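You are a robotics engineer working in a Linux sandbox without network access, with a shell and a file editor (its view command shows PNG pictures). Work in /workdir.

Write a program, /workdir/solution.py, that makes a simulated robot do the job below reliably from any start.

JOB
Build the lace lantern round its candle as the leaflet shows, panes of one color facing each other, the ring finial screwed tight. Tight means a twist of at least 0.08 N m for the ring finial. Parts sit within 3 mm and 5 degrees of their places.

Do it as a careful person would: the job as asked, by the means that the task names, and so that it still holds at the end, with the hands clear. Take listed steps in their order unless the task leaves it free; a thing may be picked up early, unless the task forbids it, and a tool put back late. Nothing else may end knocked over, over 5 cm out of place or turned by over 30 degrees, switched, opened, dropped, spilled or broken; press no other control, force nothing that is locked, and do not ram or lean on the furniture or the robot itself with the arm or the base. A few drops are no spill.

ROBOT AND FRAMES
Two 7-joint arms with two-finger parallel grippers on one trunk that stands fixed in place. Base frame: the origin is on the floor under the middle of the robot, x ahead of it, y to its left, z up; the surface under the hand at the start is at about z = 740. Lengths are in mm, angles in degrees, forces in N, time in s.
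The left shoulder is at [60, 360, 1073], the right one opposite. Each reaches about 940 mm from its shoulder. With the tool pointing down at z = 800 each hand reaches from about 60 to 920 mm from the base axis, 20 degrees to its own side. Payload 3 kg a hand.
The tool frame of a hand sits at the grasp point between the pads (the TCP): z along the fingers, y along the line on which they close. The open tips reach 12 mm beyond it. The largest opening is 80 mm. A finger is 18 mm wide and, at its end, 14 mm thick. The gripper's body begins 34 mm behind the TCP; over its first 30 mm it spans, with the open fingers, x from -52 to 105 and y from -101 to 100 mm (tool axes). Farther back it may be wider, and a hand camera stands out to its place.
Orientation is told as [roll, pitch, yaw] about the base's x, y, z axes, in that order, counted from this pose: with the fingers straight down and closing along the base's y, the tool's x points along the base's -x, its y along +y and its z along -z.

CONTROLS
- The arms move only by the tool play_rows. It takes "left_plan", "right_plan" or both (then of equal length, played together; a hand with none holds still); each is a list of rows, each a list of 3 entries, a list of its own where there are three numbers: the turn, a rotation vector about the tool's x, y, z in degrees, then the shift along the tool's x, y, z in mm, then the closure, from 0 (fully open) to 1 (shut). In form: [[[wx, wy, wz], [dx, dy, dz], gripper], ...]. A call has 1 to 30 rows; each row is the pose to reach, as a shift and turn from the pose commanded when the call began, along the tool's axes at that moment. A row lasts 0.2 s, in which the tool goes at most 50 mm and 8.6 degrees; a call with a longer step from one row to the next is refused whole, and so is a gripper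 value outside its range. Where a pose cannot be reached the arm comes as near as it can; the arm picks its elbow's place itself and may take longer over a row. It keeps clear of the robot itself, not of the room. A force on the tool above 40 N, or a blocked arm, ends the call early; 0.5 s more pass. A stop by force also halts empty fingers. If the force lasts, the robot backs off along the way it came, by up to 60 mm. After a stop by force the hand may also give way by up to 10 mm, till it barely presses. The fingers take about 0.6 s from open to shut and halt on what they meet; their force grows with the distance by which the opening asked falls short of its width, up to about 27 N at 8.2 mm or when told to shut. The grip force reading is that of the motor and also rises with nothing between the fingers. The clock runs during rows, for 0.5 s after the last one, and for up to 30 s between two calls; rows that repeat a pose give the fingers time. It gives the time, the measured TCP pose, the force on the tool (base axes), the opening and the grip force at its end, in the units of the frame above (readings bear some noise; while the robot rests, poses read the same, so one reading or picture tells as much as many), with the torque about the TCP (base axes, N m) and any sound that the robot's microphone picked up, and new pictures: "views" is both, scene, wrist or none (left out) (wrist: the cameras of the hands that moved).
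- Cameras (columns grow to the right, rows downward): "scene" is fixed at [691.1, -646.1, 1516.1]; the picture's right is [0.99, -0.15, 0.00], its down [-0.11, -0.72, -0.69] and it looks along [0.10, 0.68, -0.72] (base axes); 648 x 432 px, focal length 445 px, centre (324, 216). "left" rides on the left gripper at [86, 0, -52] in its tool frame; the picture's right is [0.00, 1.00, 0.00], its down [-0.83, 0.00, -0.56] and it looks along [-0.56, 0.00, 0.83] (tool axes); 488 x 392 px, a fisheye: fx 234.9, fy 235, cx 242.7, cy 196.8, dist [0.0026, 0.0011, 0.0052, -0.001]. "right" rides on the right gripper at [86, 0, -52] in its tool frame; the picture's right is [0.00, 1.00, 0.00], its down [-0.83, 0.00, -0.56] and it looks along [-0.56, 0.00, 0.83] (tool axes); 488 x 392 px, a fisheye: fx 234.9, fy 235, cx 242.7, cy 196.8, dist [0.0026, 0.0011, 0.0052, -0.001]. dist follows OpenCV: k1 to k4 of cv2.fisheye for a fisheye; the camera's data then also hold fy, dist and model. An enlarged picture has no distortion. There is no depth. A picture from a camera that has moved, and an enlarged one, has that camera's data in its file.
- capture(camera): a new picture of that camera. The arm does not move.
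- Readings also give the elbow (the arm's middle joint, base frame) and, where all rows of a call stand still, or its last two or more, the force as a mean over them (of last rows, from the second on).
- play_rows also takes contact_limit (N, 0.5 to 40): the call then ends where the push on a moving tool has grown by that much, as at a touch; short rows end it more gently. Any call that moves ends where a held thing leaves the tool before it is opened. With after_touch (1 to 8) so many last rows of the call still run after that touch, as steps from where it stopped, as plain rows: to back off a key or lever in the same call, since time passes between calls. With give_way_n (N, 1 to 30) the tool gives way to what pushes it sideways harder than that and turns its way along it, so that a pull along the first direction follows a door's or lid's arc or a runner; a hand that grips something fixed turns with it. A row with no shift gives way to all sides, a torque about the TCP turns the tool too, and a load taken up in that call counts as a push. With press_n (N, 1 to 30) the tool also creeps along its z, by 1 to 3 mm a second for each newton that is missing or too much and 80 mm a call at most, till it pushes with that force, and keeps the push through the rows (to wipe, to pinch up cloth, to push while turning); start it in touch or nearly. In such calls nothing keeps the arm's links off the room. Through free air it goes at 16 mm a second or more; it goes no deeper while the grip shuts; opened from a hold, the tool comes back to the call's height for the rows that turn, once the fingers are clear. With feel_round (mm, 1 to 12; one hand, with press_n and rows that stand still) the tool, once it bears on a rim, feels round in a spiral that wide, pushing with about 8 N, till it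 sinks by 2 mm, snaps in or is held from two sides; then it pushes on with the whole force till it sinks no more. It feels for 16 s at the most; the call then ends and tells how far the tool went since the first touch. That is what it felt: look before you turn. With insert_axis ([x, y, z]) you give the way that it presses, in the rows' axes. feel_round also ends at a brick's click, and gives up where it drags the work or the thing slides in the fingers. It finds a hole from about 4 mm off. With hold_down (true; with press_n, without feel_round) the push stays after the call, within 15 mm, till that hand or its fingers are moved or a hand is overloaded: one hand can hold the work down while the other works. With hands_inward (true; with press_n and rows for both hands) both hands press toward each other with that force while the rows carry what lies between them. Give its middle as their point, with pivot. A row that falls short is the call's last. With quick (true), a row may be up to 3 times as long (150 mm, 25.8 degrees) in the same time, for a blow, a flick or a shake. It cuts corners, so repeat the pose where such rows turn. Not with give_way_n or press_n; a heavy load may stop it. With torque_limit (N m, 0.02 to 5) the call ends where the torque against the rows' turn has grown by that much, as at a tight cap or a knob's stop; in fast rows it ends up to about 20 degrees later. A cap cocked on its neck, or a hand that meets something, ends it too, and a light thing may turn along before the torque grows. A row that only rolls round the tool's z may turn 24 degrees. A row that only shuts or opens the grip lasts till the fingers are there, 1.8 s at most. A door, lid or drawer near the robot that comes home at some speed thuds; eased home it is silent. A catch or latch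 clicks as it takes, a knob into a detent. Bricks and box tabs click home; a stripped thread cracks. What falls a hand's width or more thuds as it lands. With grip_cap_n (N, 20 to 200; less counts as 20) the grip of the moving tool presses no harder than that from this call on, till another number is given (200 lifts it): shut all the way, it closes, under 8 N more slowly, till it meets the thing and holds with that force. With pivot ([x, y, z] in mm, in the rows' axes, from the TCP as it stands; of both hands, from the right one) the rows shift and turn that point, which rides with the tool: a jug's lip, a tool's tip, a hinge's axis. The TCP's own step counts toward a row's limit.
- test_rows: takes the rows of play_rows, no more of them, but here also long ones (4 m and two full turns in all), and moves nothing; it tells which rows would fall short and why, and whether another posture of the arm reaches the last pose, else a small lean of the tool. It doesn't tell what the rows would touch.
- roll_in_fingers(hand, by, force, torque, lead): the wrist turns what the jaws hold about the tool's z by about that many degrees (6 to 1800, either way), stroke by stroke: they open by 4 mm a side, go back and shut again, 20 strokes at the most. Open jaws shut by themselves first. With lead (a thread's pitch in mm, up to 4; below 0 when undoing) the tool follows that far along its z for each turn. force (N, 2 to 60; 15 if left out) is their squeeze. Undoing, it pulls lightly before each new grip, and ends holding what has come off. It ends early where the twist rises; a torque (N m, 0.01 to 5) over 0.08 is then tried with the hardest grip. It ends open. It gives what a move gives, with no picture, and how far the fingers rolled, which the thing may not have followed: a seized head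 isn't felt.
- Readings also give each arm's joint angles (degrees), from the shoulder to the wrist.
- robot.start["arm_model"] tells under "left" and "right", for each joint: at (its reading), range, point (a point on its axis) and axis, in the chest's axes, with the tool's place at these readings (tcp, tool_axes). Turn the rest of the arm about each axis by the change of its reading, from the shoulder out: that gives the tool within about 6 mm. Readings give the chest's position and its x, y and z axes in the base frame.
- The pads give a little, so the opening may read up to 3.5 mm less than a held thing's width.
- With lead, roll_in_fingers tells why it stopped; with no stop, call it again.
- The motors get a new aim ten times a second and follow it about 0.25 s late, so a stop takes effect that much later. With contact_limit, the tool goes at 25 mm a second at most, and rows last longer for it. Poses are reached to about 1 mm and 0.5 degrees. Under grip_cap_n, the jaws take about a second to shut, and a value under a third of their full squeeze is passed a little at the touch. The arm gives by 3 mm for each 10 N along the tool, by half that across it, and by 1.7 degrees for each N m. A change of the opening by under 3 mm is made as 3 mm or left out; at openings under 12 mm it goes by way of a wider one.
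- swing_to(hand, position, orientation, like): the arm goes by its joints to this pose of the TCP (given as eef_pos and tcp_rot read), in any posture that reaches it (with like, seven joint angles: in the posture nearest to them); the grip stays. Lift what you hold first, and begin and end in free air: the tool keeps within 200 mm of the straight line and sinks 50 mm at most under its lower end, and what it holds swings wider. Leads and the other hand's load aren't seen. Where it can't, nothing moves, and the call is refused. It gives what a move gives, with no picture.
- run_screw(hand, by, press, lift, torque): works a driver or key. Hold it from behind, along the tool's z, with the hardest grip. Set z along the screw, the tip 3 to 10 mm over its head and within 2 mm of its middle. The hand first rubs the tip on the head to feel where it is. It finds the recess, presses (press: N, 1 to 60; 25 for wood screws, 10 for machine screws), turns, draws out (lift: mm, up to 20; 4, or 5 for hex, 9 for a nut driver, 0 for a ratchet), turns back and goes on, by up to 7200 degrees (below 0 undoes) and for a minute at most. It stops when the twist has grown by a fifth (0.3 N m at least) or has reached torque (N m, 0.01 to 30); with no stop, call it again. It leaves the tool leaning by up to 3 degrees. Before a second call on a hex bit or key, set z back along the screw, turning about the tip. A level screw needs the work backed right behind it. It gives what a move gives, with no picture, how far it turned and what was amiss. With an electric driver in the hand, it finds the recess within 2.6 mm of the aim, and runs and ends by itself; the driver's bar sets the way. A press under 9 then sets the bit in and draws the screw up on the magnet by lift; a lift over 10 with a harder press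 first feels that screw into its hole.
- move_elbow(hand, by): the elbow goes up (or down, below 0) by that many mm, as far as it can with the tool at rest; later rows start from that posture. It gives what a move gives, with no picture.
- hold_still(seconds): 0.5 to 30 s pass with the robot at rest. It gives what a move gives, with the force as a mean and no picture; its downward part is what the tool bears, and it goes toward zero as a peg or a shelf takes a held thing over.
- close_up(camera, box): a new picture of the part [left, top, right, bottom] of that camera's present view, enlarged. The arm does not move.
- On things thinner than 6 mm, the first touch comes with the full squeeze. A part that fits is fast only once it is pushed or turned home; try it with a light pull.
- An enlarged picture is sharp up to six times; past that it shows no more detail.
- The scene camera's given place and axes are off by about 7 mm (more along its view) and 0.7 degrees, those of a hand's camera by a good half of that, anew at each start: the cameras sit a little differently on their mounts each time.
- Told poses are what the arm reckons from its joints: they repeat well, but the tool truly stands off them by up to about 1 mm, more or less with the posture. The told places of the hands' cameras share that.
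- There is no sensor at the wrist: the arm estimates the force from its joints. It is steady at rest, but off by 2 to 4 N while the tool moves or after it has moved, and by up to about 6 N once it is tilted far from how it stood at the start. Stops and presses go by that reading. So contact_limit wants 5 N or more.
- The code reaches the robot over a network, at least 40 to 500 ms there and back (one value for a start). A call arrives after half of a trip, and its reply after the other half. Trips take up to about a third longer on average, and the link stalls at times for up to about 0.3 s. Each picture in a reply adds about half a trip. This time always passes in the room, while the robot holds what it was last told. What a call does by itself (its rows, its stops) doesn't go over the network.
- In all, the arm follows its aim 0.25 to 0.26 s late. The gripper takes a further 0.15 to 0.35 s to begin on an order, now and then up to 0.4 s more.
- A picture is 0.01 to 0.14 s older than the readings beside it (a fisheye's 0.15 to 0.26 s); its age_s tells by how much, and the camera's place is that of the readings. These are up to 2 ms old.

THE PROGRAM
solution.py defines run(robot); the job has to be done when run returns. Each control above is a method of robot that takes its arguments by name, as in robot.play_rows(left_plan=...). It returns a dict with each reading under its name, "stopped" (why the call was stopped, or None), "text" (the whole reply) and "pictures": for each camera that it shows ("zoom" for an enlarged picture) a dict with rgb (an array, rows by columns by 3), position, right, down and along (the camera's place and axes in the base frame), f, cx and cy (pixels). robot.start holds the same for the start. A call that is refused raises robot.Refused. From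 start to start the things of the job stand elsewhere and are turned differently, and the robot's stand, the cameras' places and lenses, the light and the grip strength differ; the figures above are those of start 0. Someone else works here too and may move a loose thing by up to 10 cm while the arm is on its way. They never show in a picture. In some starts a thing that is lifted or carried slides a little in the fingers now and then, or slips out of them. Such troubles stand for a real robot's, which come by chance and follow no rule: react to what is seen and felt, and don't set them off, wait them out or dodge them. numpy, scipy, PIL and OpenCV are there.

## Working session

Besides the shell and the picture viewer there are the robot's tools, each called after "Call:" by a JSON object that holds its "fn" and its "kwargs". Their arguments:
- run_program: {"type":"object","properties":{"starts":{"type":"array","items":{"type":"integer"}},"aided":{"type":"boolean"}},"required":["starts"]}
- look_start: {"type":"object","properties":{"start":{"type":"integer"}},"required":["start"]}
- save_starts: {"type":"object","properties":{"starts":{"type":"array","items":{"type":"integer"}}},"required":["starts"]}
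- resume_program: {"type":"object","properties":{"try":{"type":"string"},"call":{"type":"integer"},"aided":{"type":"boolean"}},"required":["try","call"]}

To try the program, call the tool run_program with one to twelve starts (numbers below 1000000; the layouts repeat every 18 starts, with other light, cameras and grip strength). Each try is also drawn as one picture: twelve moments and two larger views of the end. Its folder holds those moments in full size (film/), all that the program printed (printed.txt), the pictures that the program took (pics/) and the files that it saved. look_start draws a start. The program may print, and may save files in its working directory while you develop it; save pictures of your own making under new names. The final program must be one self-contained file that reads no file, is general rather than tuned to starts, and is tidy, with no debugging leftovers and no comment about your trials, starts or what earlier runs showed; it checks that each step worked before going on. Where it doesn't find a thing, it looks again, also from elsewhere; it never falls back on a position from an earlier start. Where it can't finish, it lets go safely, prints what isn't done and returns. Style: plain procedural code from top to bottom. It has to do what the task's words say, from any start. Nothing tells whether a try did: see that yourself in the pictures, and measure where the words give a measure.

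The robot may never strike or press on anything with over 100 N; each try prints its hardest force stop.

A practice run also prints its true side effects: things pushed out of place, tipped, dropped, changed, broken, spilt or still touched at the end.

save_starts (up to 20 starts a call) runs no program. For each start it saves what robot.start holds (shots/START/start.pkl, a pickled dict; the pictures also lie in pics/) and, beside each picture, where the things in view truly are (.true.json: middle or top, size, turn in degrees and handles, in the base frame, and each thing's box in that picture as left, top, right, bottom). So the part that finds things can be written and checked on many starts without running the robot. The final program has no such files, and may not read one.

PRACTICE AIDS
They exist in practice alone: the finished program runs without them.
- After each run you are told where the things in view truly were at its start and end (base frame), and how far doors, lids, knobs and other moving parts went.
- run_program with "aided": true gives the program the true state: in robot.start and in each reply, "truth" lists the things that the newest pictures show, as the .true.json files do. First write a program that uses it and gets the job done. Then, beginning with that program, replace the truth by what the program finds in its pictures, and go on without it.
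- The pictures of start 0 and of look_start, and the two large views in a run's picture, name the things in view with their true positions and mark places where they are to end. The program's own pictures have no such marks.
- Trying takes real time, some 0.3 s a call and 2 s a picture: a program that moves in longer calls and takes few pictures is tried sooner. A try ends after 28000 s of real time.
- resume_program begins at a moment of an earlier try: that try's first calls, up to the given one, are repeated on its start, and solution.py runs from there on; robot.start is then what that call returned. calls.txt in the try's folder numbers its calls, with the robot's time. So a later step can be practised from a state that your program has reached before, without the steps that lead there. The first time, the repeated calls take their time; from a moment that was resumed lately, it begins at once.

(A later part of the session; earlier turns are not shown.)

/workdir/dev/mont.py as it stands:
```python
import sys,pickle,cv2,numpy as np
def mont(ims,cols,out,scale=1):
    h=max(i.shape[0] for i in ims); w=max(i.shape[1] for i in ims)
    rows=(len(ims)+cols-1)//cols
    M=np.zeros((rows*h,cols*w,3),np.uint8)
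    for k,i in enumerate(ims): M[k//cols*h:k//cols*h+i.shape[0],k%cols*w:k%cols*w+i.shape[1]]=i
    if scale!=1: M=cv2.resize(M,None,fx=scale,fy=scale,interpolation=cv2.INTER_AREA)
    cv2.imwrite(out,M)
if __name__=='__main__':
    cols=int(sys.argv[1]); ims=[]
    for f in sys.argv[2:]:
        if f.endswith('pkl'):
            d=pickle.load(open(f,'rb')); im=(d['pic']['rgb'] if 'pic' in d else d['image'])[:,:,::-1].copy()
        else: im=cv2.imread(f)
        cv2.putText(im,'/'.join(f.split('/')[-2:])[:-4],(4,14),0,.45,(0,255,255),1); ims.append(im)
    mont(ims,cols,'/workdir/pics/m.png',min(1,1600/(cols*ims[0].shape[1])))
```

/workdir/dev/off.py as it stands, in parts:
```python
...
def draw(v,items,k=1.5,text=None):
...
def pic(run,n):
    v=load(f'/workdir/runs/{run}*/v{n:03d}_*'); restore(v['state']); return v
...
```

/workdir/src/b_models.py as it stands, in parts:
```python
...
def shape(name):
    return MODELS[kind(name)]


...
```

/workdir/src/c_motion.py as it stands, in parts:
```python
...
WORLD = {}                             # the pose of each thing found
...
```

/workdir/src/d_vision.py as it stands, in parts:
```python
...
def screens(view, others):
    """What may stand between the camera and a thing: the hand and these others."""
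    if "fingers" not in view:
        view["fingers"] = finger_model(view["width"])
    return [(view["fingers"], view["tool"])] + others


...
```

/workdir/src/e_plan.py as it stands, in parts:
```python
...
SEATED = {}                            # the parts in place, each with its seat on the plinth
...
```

Call:
{"fn": "resume_program", "kwargs": {"try": "021_start0", "call": 321, "aided": true}}

```text
start 0: the program ran to its end; ended at 706 s after 121 calls; force stops 0; side effects: ln finial is still touched; picture: runs/025_start0/film.png
truly, at the start (base frame, mm): lantern plinth middle [769.0, -31.0, 750.0], turned -68.0 degrees; candle socket middle [878.0, -217.0, 755.0], turned -27.0 degrees; votive candle middle [789.0, 136.0, 764.0], turned 160.0 degrees; grooved post middle [796.0, 253.0, 814.0], turned -89.0 degrees; grooved post middle [744.0, 252.0, 814.0], turned -89.0 degrees; grooved post middle [692.0, 251.0, 814.0], turned -89.0 degrees; grooved post middle [640.0, 250.0, 814.0], turned -89.0 degrees; pink lace pane middle [765.0, -337.0, 799.0], turned -104.0 degrees; teal lace pane middle [715.0, -325.0, 799.0], turned -104.0 degrees; teal lace pane middle [816.0, -349.0, 799.0], turned -104.0 degrees; pink lace pane middle [866.0, -362.0, 799.0], turned -104.0 degrees; crown frame middle [639.0, 104.0, 749.0], turned -74.0 degrees; lantern roof middle [686.0, -206.0, 770.0], turned -82.0 degrees; ring finial middle [607.0, -38.0, 747.0], turned -113.0 degrees; post stand middle [718.0, 252.0, 751.0], turned 1.0 degrees; pane stand middle [793.0, -344.0, 750.0], turned -14.0 degrees
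truly, at the end (base frame, mm): lantern plinth middle [661.0, -48.0, 750.0], turned -88.0 degrees; grooved post middle [707.0, -87.0, 814.0], turned -179.0 degrees; grooved post middle [705.0, -2.0, 814.0], turned -179.0 degrees; grooved post middle [621.0, -5.0, 814.0], turned -179.0 degrees; grooved post middle [623.0, -89.0, 814.0], turned -179.0 degrees; teal lace pane middle [663.0, -4.0, 815.0], turned -179.0 degrees; teal lace pane middle [664.0, -88.0, 815.0], turned -179.0 degrees; pink lace pane middle [622.0, -47.0, 815.0], turned 91.0 degrees; crown frame middle [667.0, -43.0, 880.0], turned 1.0 degrees; lantern roof middle [667.0, -43.0, 910.0], turned 0.0 degrees; ring finial middle [667.0, -43.0, 954.0], turned -74.0 degrees; post stand middle [718.0, 251.0, 751.0], turned 1.0 degrees; pane stand middle [793.0, -344.0, 750.0], turned -14.0 degrees; lace lantern leaflet middle [1060.0, -33.0, 873.0], turned -80.0 degrees
the finial is not seen on its stud
```

```bash
cd /workdir; cut -c1-140 runs/025_start0/log.txt | grep -v 'photo\|jaws' | sed 's/^\[[0-9]* //'
```

```text
523s] ===== finial real 4
528s]   refine finial share 0.88 sure 0.88 moved [1.1 3.5] err [ 1.2 -1.8  3.8] yaw 1.5 tilt 105.6/104
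530s]   refine finial share 0.95 sure 0.95 moved [1.5 1.5] err [ 0.7 -2.3  3.1] yaw 0.9 tilt 104.4/104
533s]   feel left 0.8 F [-0.2, -0.7, 4.7]
536s]   took finial right lean 4 spare 53
536s] == hand over right
544s]   seen 0.95 [-0.2  0.2 -1.3 -0.3  0.4  2.2]
546s]   seen 0.92 [-0.1  0.3 -0.4 -0.3  0.3  1.2]
549s]   feel left 0.4 F [-1.6, -1.1, -1.1]
557s] ===== handed real 56
562s]   held finial 0.98 change [ 0.8  0.   0.4 -1.2 -1.9 -0.1] err [ 0.9 -0.4 -1.9] yaw 0.4 tilt 2.1/2
562s]   lantern 0.86 [656.31 -51.26 739.05] 6.3 err [ 0.3 -0.3 -0.9] yaw 0.3 tilt 0.0/0
562s]   seat 0.95 [ 0.2 -0.   0.1  0.  -0.   0.2] part off [-2.1 -0.2 32.3 -1.   1.8 -0.1]
564s]   held finial 1.0 change [ 0.1 -0.1 -0.2 -0.3  0.  -0.4] err [ 0.2 -0.5 -1.6] yaw 0.8 tilt 0.6/3
564s]   lantern 0.86 [656.12 -51.27 739.07] 6.3 err [ 0.1 -0.3 -0.9] yaw 0.3 tilt 0.0/0
564s]   seat 0.91 [ 0.2 -0.   0.1 -0.  -0.   0.1] part off [ 0.6 -0.4 14.4 -0.6 -0.1  0.4]
568s]   feel left 1.5 F [-0.5, 1.4, 2.5]
569s]   feel left 1.5 F [-0.4, 1.3, 2.1]
569s]   finial gap [ 7.3 -0.3] 0.86 twist 5 err [-0.6 -0.1 -1. ] yaw -0.6 tilt 0.7/0 F [-0.4, 1.3, 2.1]
572s]   finial gap [6.2 1. ] 0.88 twist -105 err [-0.3 -0.3 -1.8] yaw -0.5 tilt 1.6/0 F [-0.6, 2.1, 2.6]
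584s]   finial gap [5.3 2. ] 0.75 twist -105 err [-0.6 -0.3 -2.8] yaw 0.2 tilt 0.9/0 F [0.4, 1.5, -1.4]
596s]   finial gap [ 4.2 -0.2] 0.85 twist -105 err [-1.2 -0.3 -3.6] yaw 0.9 tilt 1.6/0 F [-0.4, 1.0, 0.5]
609s]   finial gap [4.6 0.5] 0.88 twist -105 err [-0.6 -0.4 -2.8] yaw 0.4 tilt 1.3/0 F [0.1, 1.2, -1.1]
621s]   finial gap [ 4.1 -0.4] 0.81 twist -105 err [-0.4 -0.6 -2.4] yaw -0.5 tilt 0.9/0 F [-0.2, 2.7, 0.0]
634s]   finial gap [ 3.6 -0.4] 0.89 twist -105 err [-0.5  0.1 -2.7] yaw -2.6 tilt 1.5/0 F [0.1, 1.7, 0.3]
646s]   finial gap [2.1 0.7] 0.62 twist -105 err [-5.5 -0.8 -3.4] yaw -1.1 tilt 0.4/1 F [-1.7, 1.5, 3.1]
658s]   finial gap [1.9 0.4] 0.83 twist -105 err [-1.4  0.2 -3.2] yaw -0.2 tilt 1.4/0 F [-1.1, 0.9, 0.4]
670s]   finial gap [0.8 2.1] 0.63 twist -105 err [-5.8 -1.1 -3.7] yaw 1.0 tilt 1.3/1 F [-1.4, 2.7, 2.7]
681s]   finial gap [0.6 1. ] 0.81 twist -39 err [ 0.4 -0.2 -1.3] yaw 1.1 tilt 1.5/0 F [0.8, 1.4, -0.9]
683s]   finial gap [ 2.4 -0.3] 0.8 twist -83 err [ 0.2 -0.4 -1.8] yaw 1.3 tilt 0.7/0 F [-1.2, 1.0, 1.1]
696s]   finial gap [ 1.  -0.6] 0.85 twist -105 err [-0.9 -0.2 -2.8] yaw 2.1 tilt 1.7/1 F [-2.1, 2.5, 1.6]
706s]   TROUBLE in see_finial the finial is not seen on its stud
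706s]   TROUBLE in fit_finial the finial is not seen on its stud
```

```bash
cd /workdir/dev; ls ../runs/025_start0/v* | sed -n '7,9p;$p'; cat > t7.py <<'EOF'
exec(open('/workdir/dev/off.py').read())
ims=[]
for n in (7,10,13,14,16,18):
    w=pic('025',n+1); L=WORLD['lantern']; F=WORLD['finial']; v=pic('025',n)
    ims.append(draw(v,[(shape('roof'),L@SEATED['roof'],screens(v,[(shape('finial'),F)]))],1))
    print([(t['name'][:9],t['centre'],t['yaw'],t['tilt']) for t in v['truth'] if 'roof' in t['name'] or 'plinth' in t['name']],L[:3,3])
mont(ims,3,'/workdir/pics/m.png')
EOF
python3 t7.py
```

```text
../runs/025_start0/v007_see_finial.pkl
../runs/025_start0/v008_see_finial.pkl
../runs/025_start0/v009_see_finial.pkl
../runs/025_start0/v020_see_finial.pkl
[('lantern p', [656.0, -51.0, 750.0], -84.0, 0), ('lantern r', [657.0, -52.0, 910.0], 6.0, 0)] [656.74 -53.08 740.  ]
[('lantern p', [656.0, -51.0, 750.0], -84.0, 0), ('lantern r', [659.0, -52.0, 910.0], 4.0, 0)] [657.71 -52.77 740.  ]
[('lantern p', [656.0, -51.0, 750.0], -84.0, 0), ('lantern r', [661.0, -52.0, 910.0], 4.0, 0)] [661.33 -53.04 740.  ]
[('lantern p', [658.0, -50.0, 750.0], -86.0, 0), ('lantern r', [666.0, -53.0, 911.0], 3.0, 1)] [661.42 -53.9  740.  ]
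[('lantern p', [661.0, -48.0, 750.0], -88.0, 0), ('lantern r', [669.0, -53.0, 911.0], 0.0, 1)] [664.12 -53.01 740.  ]
[('lantern p', [661.0, -48.0, 750.0], -88.0, 0), ('lantern r', [666.0, -50.0, 910.0], 0.0, 0)] [666.32 -50.37 740.  ]
```

View /workdir/pics/m.png

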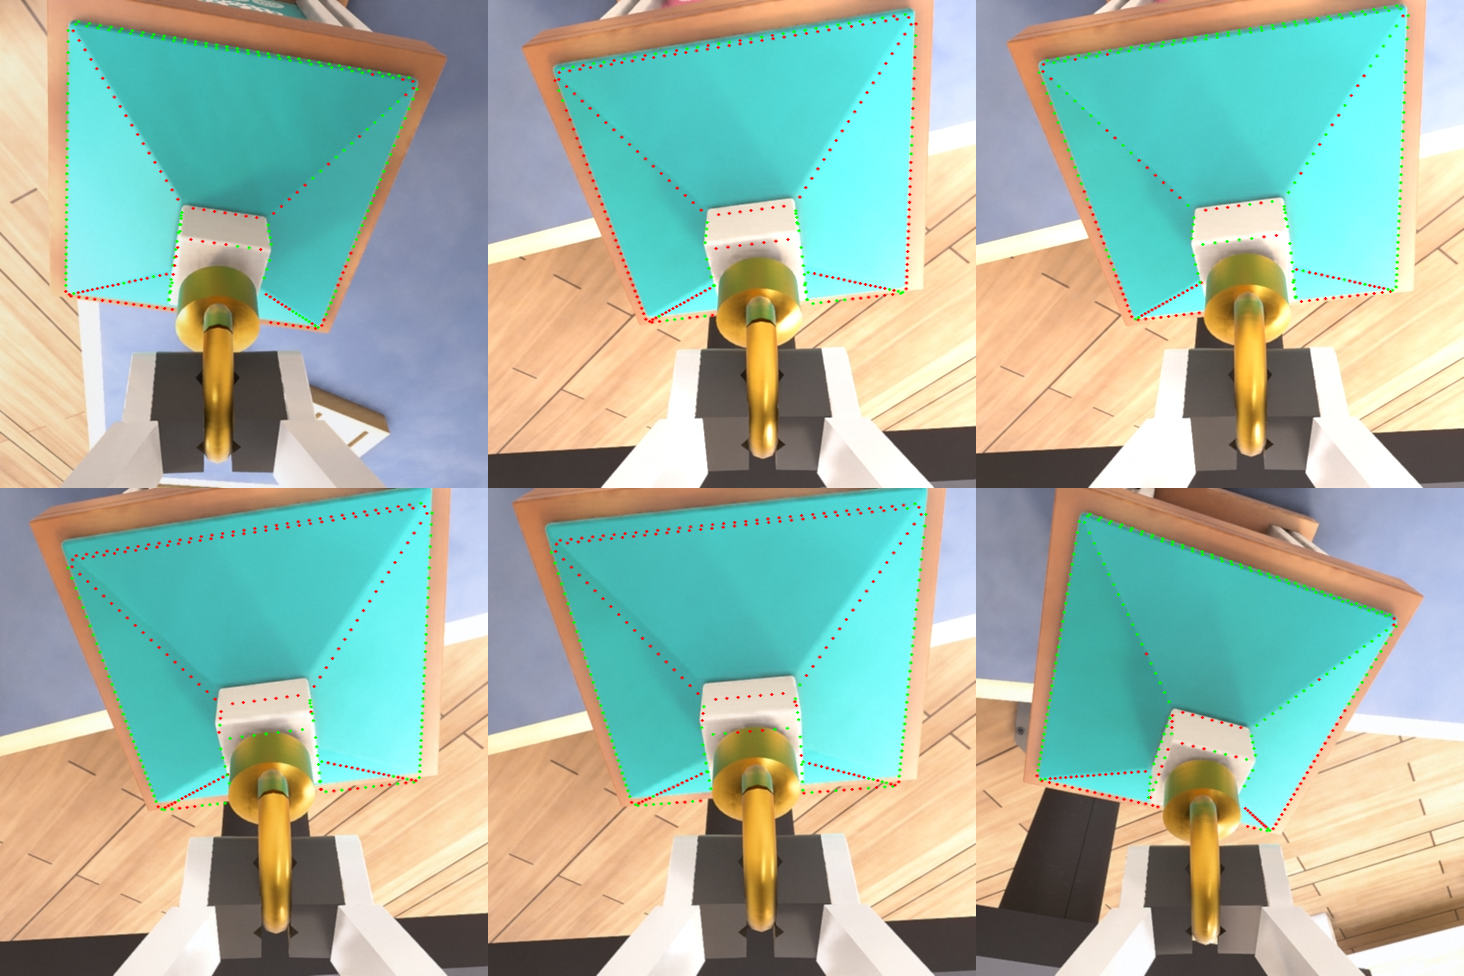

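```bash
cd /workdir; ls; wc -l src/*.py; cat mk.sh; cat src/a_base.py src/b_models.py src/c_motion.py
```

```text
__pycache__
dev
dump.py
mk.sh
pics
runs
shots
solution.py
src
src_v0
start0
   67 src/a_base.py
  166 src/b_models.py
  155 src/c_motion.py
  345 src/d_vision.py
  221 src/e_plan.py
  112 src/f_look.py
  364 src/g_steps.py
 1430 total
#!/bin/bash
cd /workdir; cat src/*.py "$@" > solution.py; python3 -m py_compile solution.py && echo built
"""Builds the lace lantern: plinth, socket, candle, posts, panes, crown frame, roof, ring finial.

Lengths are in mm, angles in degrees; a pose is a 4 x 4 matrix in the base frame.
"""
import itertools

import cv2
import numpy as np
from numpy.linalg import inv, norm
from scipy.ndimage import gaussian_filter1d
from scipy.spatial import ConvexHull
from scipy.spatial.transform import Rotation

HANDS = ("left", "right")
OTHER = {"left": "right", "right": "left"}
SIDE = {"left": 1, "right": -1}
UP = np.array([0.0, 0.0, 1.0])


class Trouble(Exception):
    """A step did not work out; the text says what was seen or felt."""


# ---------------------------------------------------------------- poses

def pose_of(shift=(0, 0, 0), turn=(0, 0, 0)):
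    pose = np.eye(4)
    pose[:3, :3] = cv2.Rodrigues(np.radians(np.asarray(turn, float)))[0]
    pose[:3, 3] = shift
    return pose


def move(x=0.0, y=0.0, z=0.0):
    return pose_of((x, y, z))


def spin(x=0.0, y=0.0, z=0.0):
    return pose_of(turn=(x, y, z))


def carry(pose, points):
    return np.asarray(points, float) @ pose[:3, :3].T + pose[:3, 3]


def turn_of(pose):
    return Rotation.from_matrix(pose[:3, :3]).as_rotvec(degrees=True)


def yaw_of(pose):
    return np.degrees(np.arctan2(pose[1, 0], pose[0, 0]))


def lean_of(pose):
    return np.degrees(np.arccos(np.clip(pose[2, 2], -1, 1)))


def gap(a, b):
    """Distance and angle between two poses."""
    return norm(a[:3, 3] - b[:3, 3]), norm(turn_of(inv(a) @ b))


def unit(v):
    return v / np.maximum(norm(v, axis=-1, keepdims=True), 1e-9)


DOWN = spin(y=180)
MOUNT = move(86.3, 0, -52) @ spin(y=-34.23) @ spin(z=90)


# ---------------------------------------------------------------- shapes
# A model holds edge samples (point, tangent, radius of a round outline) and convex solids.

def line(a, b, radius=0.0, step=3.0):
    a, b = np.array(a, float), np.array(b, float)
    count = max(1, int((norm(b - a) - 1) / step))
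    along = 0.5 + (np.arange(count) - (count - 1) / 2) * step / norm(b - a)
    return np.c_[a + along[:, None] * (b - a), np.tile(unit(b - a), (count, 1)), np.full(count, radius)]


def oblong(half_x, half_y, z, x=0.0, y=0.0):
    return np.array([[x + i * half_x, y + j * half_y, z] for i, j in ((1, 1), (-1, 1), (-1, -1), (1, -1))], float)


def disc(radius, z, count=16):
    angle = np.arange(count) * 2 * np.pi / count
    return np.c_[radius * np.cos(angle), radius * np.sin(angle), np.full(count, z)]


def loop(corners, step=3.0):
    return np.vstack([line(a, b, step=step) for a, b in zip(corners, np.roll(corners, -1, 0))])


def rungs(lower, upper, step=3.0):
    return np.vstack([line(a, b, step=step) for a, b in zip(lower, upper)])


def circle(radius, z, count=40, tube=0.0):
    points = disc(radius, z, count)
    return np.c_[points, unit(np.cross(UP, points)), np.full(count, tube)]


def flanks(radius, low, high):
    return np.vstack([line((0, 0, low), (0, 0, high), side * radius, 1.5) for side in (1, -1)])


def block(x, y, z):
    return np.array(list(itertools.product(x, y, z)), float)


def drum(radius, low, high):
    return np.r_[disc(radius, low), disc(radius, high)]


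def cage(half_x, half_y, low, high):
    lower, upper = oblong(half_x, half_y, low), oblong(half_x, half_y, high)
    return np.r_[loop(lower), loop(upper), rungs(lower, upper)]


def placed(pose, edges):
    return np.c_[carry(pose, edges[:, :3]), edges[:, 3:6] @ pose[:3, :3].T, edges[:, 6]]


def model(edges, solids, **more):
    faces = [np.unique(ConvexHull(corners).equations.round(4), axis=0) for corners in solids]
    return dict(more, edges=np.vstack(edges), faces=faces, solids=solids, corners=np.vstack(solids))


def bulk(*solids):
    return model([np.zeros((0, 7))], list(solids))


QUARTERS = [spin(z=90 * k) for k in range(4)]
POCKETS = oblong(42, 42, 20)
SLOTS = (-78, -26, 26, 78)


def plinth_model():
    return model([cage(59, 59, 0, 20), circle(24.5, 20)] + [loop(oblong(9.3, 9.3, 20, x, y)) for x, y, _ in POCKETS],
                 [block((-59, 59), (-59, 59), (0, 20))], period=90, colour="brown",
                 spots=np.r_[oblong(54, 20, 20), oblong(20, 54, 20), disc(34, 20, 8), oblong(54, 54, 20)])


def socket_model():
    return model([circle(24, 30), circle(20.4, 30), circle(24, 0), flanks(24, 0, 30)], [drum(24, 0, 30)],
                 period=0, colour="gold", spots=np.r_[disc(21, 30, 8), disc(10, 30, 4)])


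def candle_model():
    return model([circle(18.3, 47.2), circle(18.3, 0.3), flanks(18.35, 0, 47)], [drum(18.3, 0, 47.2)],
                 period=0, colour="yellow", spots=np.r_[disc(13, 48, 8), disc(8, 20, 4)])


def post_model():
    notch = np.array([[9, -9], [9, -2.7], [5, -2.7], [5, 2.7], [9, 2.7]])
    section = np.vstack([carry(quarter, np.c_[notch, np.zeros(5)]) for quarter in QUARTERS])
    lips = section[abs(section).max(1) > 8]
    return model([loop(section, 1.5), loop(section + 136 * UP, 1.5), rungs(lips, lips + 136 * UP, 6)],
                 [block((-9, 9), (-9, 9), (0, 136))], period=90, colour="white",
                 spots=np.r_[oblong(5.5, 5.5, 136), oblong(2, 2, 136), oblong(5, 5, 110), oblong(5, 5, 80)])


def pane_model(colour):
    return model([cage(2, 36.5, 0, 109)], [block((-2, 2), (-36.5, 36.5), (0, 109))], period=180, colour=colour,
                 spots=np.r_[block([0], np.linspace(-33, 33, 7), [107]), block([0], (-33, 33), (95, 80))])


def frame_model():
    bars = [carry(quarter, block((27, 57), (-57, 57), (0, 18))) for quarter in QUARTERS]
    return model([cage(57, 57, 0, 18), cage(27, 27, 0, 18)], bars, period=90, colour="brown",
                 spots=np.r_[oblong(52, 20, 18), oblong(20, 52, 18), oblong(33, 33, 18), oblong(52, 52, 18)])


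def roof_model():
    eave, neck, top, half = 12.5, 36.7, 51.7, 12.0
    eaves, shoulders = oblong(50, 50, eave), oblong(half, half, neck)
    return model([loop(oblong(50, 50, 9)), loop(eaves), rungs(eaves, shoulders), cage(half, half, neck, top)],
                 [np.r_[oblong(50, 50, 9), eaves, shoulders], block((-half, half), (-half, half), (neck, top)),
                  block((-26.5, 26.5), (-26.5, 26.5), (0, 9)), drum(3, top, 61)],
                 period=90, colour="teal", spots=np.r_[oblong(44, 44, 15), oblong(44, 15, 15), oblong(15, 44, 15)])


def finial_model():
    hub, middle, bend, wire = 11.8, 26.7, 13.1, 2.7
    ring = move(z=middle) @ spin(x=90)
    rims = [placed(ring, circle(bend, 0, 28, side * wire)) for side in (1, -1)]
    arcs = [carry(ring @ spin(z=30 * k) @ move(bend) @ spin(x=90), drum(wire - 0.3, -3.5, 3.5)) for k in range(12)]
    return model(rims + [circle(10, 0, 24), circle(10, hub, 24), flanks(10, 0, hub)], [drum(10, 0, hub)] + arcs,
                 period=180, colour="gold", spots=np.r_[carry(ring, disc(bend, 0, 10)), disc(5, 6, 4)])


def stand_model(length, breadth, height):
    return model([cage(length / 2, breadth / 2, 0, height)],
                 [block((-length / 2, length / 2), (-breadth / 2, breadth / 2), (0, height))])


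def rack_model(stand, part, foot, colour, spots):
    """A stand together with the four parts that it holds."""
    seats = [move(x, 0, foot) for x in SLOTS]
    return model([stand["edges"]] + [placed(seat, part["edges"][::2]) for seat in seats if colour == "white"],
                 stand["solids"] + [carry(seat, part["corners"]) for seat in seats], period=180, colour=colour,
                 spots=np.vstack([carry(seat, spots) for seat in seats]), seats=seats)


def finger_model(opening):
    """The borders between the black pads and the white fingers, and what of the hand hides things."""
    edges, solids = [], [block((-33, 33), (-101, 101), (-105, -33))]
    for side in (1, -1):
        pose = np.diag([1.0, side, 1, 1]) @ move(y=opening / 2)
        edges += [placed(pose, line((8.58, 9.49, 8), (8.75, 9.41, -5), step=0.7)),
                  placed(pose, line((7, 8.11, -5), (-7, 8.0, -5.06), step=0.7))]
        solids += [carry(pose, block((-9, 9), (0, 14), (-5, 12))),
                   carry(pose, np.r_[block((-9, 9), (8, 15), [-5]), block((-10.5, 10.5), (12, 27), (-20, -34))])]
    return model(edges, solids)


MODELS = {"plinth": plinth_model(), "socket": socket_model(), "candle": candle_model(), "post": post_model(),
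          "teal": pane_model("teal"), "pink": pane_model("pink"), "frame": frame_model(), "roof": roof_model(),
          "finial": finial_model(), "poststand": stand_model(200, 52, 22), "panestand": stand_model(196, 94, 20)}
MODELS["tower"] = bulk(block((-59, 59), (-59, 59), (0, 150)), drum(17, 150, 200))
MODELS["postrack"] = rack_model(MODELS["poststand"], MODELS["post"], 6, "white", oblong(4, 4, 136))
MODELS["panerack"] = rack_model(MODELS["panestand"], MODELS["teal"], 5, "pane", block([0], (-32, 32), (80, 98)))


def kind(name):
    return name.split()[0]


def shape(name):
    return MODELS[kind(name)]


def corners(name, pose):
    return carry(pose, shape(name)["corners"])


# ---------------------------------------------------------------- the arms

LINK = {}                              # the robot and its latest readings
AT = {}                                # where each tool is
OPENING = {}                           # the opening last asked of each gripper
BIAS = {}                              # what a pose reading lacks to agree with the camera's place
WORLD = {}                             # the pose of each thing found
HELD = {}                              # for a hand that holds a part: its name and its pose in the tool frame
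SHORT = "it fell short"


def call(control, **arguments):
    reply = getattr(LINK["robot"], control)(**arguments)
    LINK.update({k: v for k, v in reply.items() if k.startswith(HANDS)})
    return reply


def told(hand):
    pose = np.eye(4)
    pose[:3, :3] = Rotation.from_euler("xyz", LINK[hand + "_tcp_rot"], degrees=True).as_matrix()
    pose[:3, 3] = np.array(LINK[hand + "_eef_pos"]) + BIAS[hand]
    return pose @ DOWN


def note(hand, tool):
    AT[hand] = tool
    if hand in HELD:
        WORLD[HELD[hand][0]] = tool @ HELD[hand][1]


def width(hand):
    return LINK[hand + "_gripper_width"]


def shoulder(hand):
    return np.array([60.0, 360.0 * SIDE[hand], 1073.0])


def bearing(hand, point):
    return np.degrees(np.arctan2(point[1] - shoulder(hand)[1], point[0] - shoulder(hand)[0]))


def split(hand, tool):
    """A tool pose as place, lean (a level rotation vector) and yaw within the wrist's range."""
    axis = np.cross(-UP, tool[:3, 2])
    lean = unit(axis) * np.degrees(np.arctan2(norm(axis), -tool[2, 2]))
    middle = bearing(hand, tool[:3, 3]) - 45 * SIDE[hand]
    yaw = (yaw_of(pose_of(turn=-lean) @ tool @ DOWN) - middle + 180) % 360 - 180 + middle
    return np.r_[tool[:3, 3], lean, yaw]


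def join(parts):
    return pose_of(parts[:3], parts[3:6]) @ spin(z=parts[6]) @ DOWN


def way(hand, start, goal, speed=220.0):
    """Poses, one a row, that lead smoothly from start to goal."""
    a, b = split(hand, start), split(hand, goal)
    rows = max(norm((b - a)[:3]) / (speed * 0.2), (norm((b - a)[3:6]) + abs(b[6] - a[6])) / 8.0)
    if rows < 0.02:
        return [goal]
    ramp = int(min(3, np.ceil(2 * rows)))
    pace = np.convolve(np.ones(int(np.ceil(rows))), np.ones(ramp))
    return [join(a + (b - a) * s) for s in np.cumsum(pace) / pace.sum()]


def play(paths, **options):
    """Plays a list of poses for each hand named; gives the reason for an early end, or None."""
    count = max(len(path) for path in paths.values())
    paths = {hand: path + path[-1:] * (count - len(path)) for hand, path in paths.items()}
    done = 0
    while done < count:
        end = min(count, done + 30)
        while any(gap(AT[hand], pose)[1] > 170 for hand in paths for pose in paths[hand][done:end]):
            end -= 1
        plans = {}
        for hand, path in paths.items():
            steps = [inv(AT[hand]) @ pose for pose in path[done:end]]
            plans[hand + "_plan"] = [[turn_of(s).tolist(), s[:3, 3].tolist(), 1 - OPENING[hand] / 80] for s in steps]
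        stopped = call("play_rows", **plans, **options)["stopped"]
        for hand, path in paths.items():
            distance, angle = gap(told(hand), path[end - 1])
            if not stopped and (distance > 3 or angle > 2):
                stopped = SHORT
            note(hand, told(hand) if stopped else path[end - 1])
        if stopped:
            return stopped
        done = end
    return None


def go(hand, *goals, speed=220.0):
    """Moves through free air by way of the given poses."""
    path = []
    for goal in goals:
        path += way(hand, path[-1] if path else AT[hand], goal, speed)
    stopped = play({hand: path})
    if stopped == SHORT and gap(AT[hand], goals[-1])[0] < 15:
        stopped = play({hand: way(hand, AT[hand], goals[-1], 60)})
    if stopped:
        raise Trouble("the %s hand was stopped on its way: %s" % (hand, stopped))


def feel(hand, goal, speed=20.0, limit=8.0):
    """Moves slowly toward a pose and stops at a touch; gives the distance that was left."""
    play({hand: way(hand, AT[hand], goal, speed)}, contact_limit=limit)
    return gap(told(hand), goal)[0]


def jaws(hand, opening):
    OPENING[hand] = float(np.clip(opening, 0, 80))
    play({hand: [AT[hand]]})
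    return width(hand)


# ---------------------------------------------------------------- pictures

LENS = {}                              # each hand camera's fisheye data
EYE = {}                               # each hand camera's true pose on its tool


def camera_pose(picture):
    u, _, vt = np.linalg.svd(np.c_[picture["right"], picture["down"], picture["along"]])
    pose = move(*picture["position"])
    pose[:3, :3] = u @ vt
    return pose


def photo(hand, points, margin=4.0):
    """An enlarged picture from a hand's camera that takes in the given points."""
    lens = LENS[hand]
    seen = carry(inv(AT[hand] @ EYE[hand]), points).reshape(-1, 3)
    angle = np.minimum(np.arctan2(norm(seen[:, :2], axis=1), seen[:, 2]), 0.85)
    pixels = unit(seen[:, :2]) * angle[:, None] * lens["f"] + [lens["cx"], lens["cy"]]
    size = np.array(lens["rgb"].shape[1::-1], float)
    middle = (pixels.min(0) + pixels.max(0)) / 2
    half = np.maximum(np.ptp(pixels, axis=0) / 2 + margin, 32)
    box = np.r_[np.clip(middle - half, 0, size - 40), np.clip(middle + half, 40, size)]
    picture = call("close_up", camera=hand, box=box.tolist())["pictures"]["zoom"]
    note(hand, camera_pose(picture) @ inv(MOUNT))
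    return {"image": picture["rgb"].astype(np.float32), "f": picture["f"], "hand": hand, "tool": AT[hand],
            "centre": np.array([picture["cx"], picture["cy"]]) - 0.5, "width": width(hand)}


def wake(robot):
    LINK.clear()
    LINK.update(robot.start, robot=robot)
    for hand in HANDS:
        LENS[hand] = robot.start["pictures"][hand]
        AT[hand] = camera_pose(LENS[hand]) @ inv(MOUNT)
        BIAS[hand] = AT[hand][:3, 3] - robot.start[hand + "_eef_pos"]
        EYE[hand] = MOUNT
        OPENING[hand] = 80.0
```

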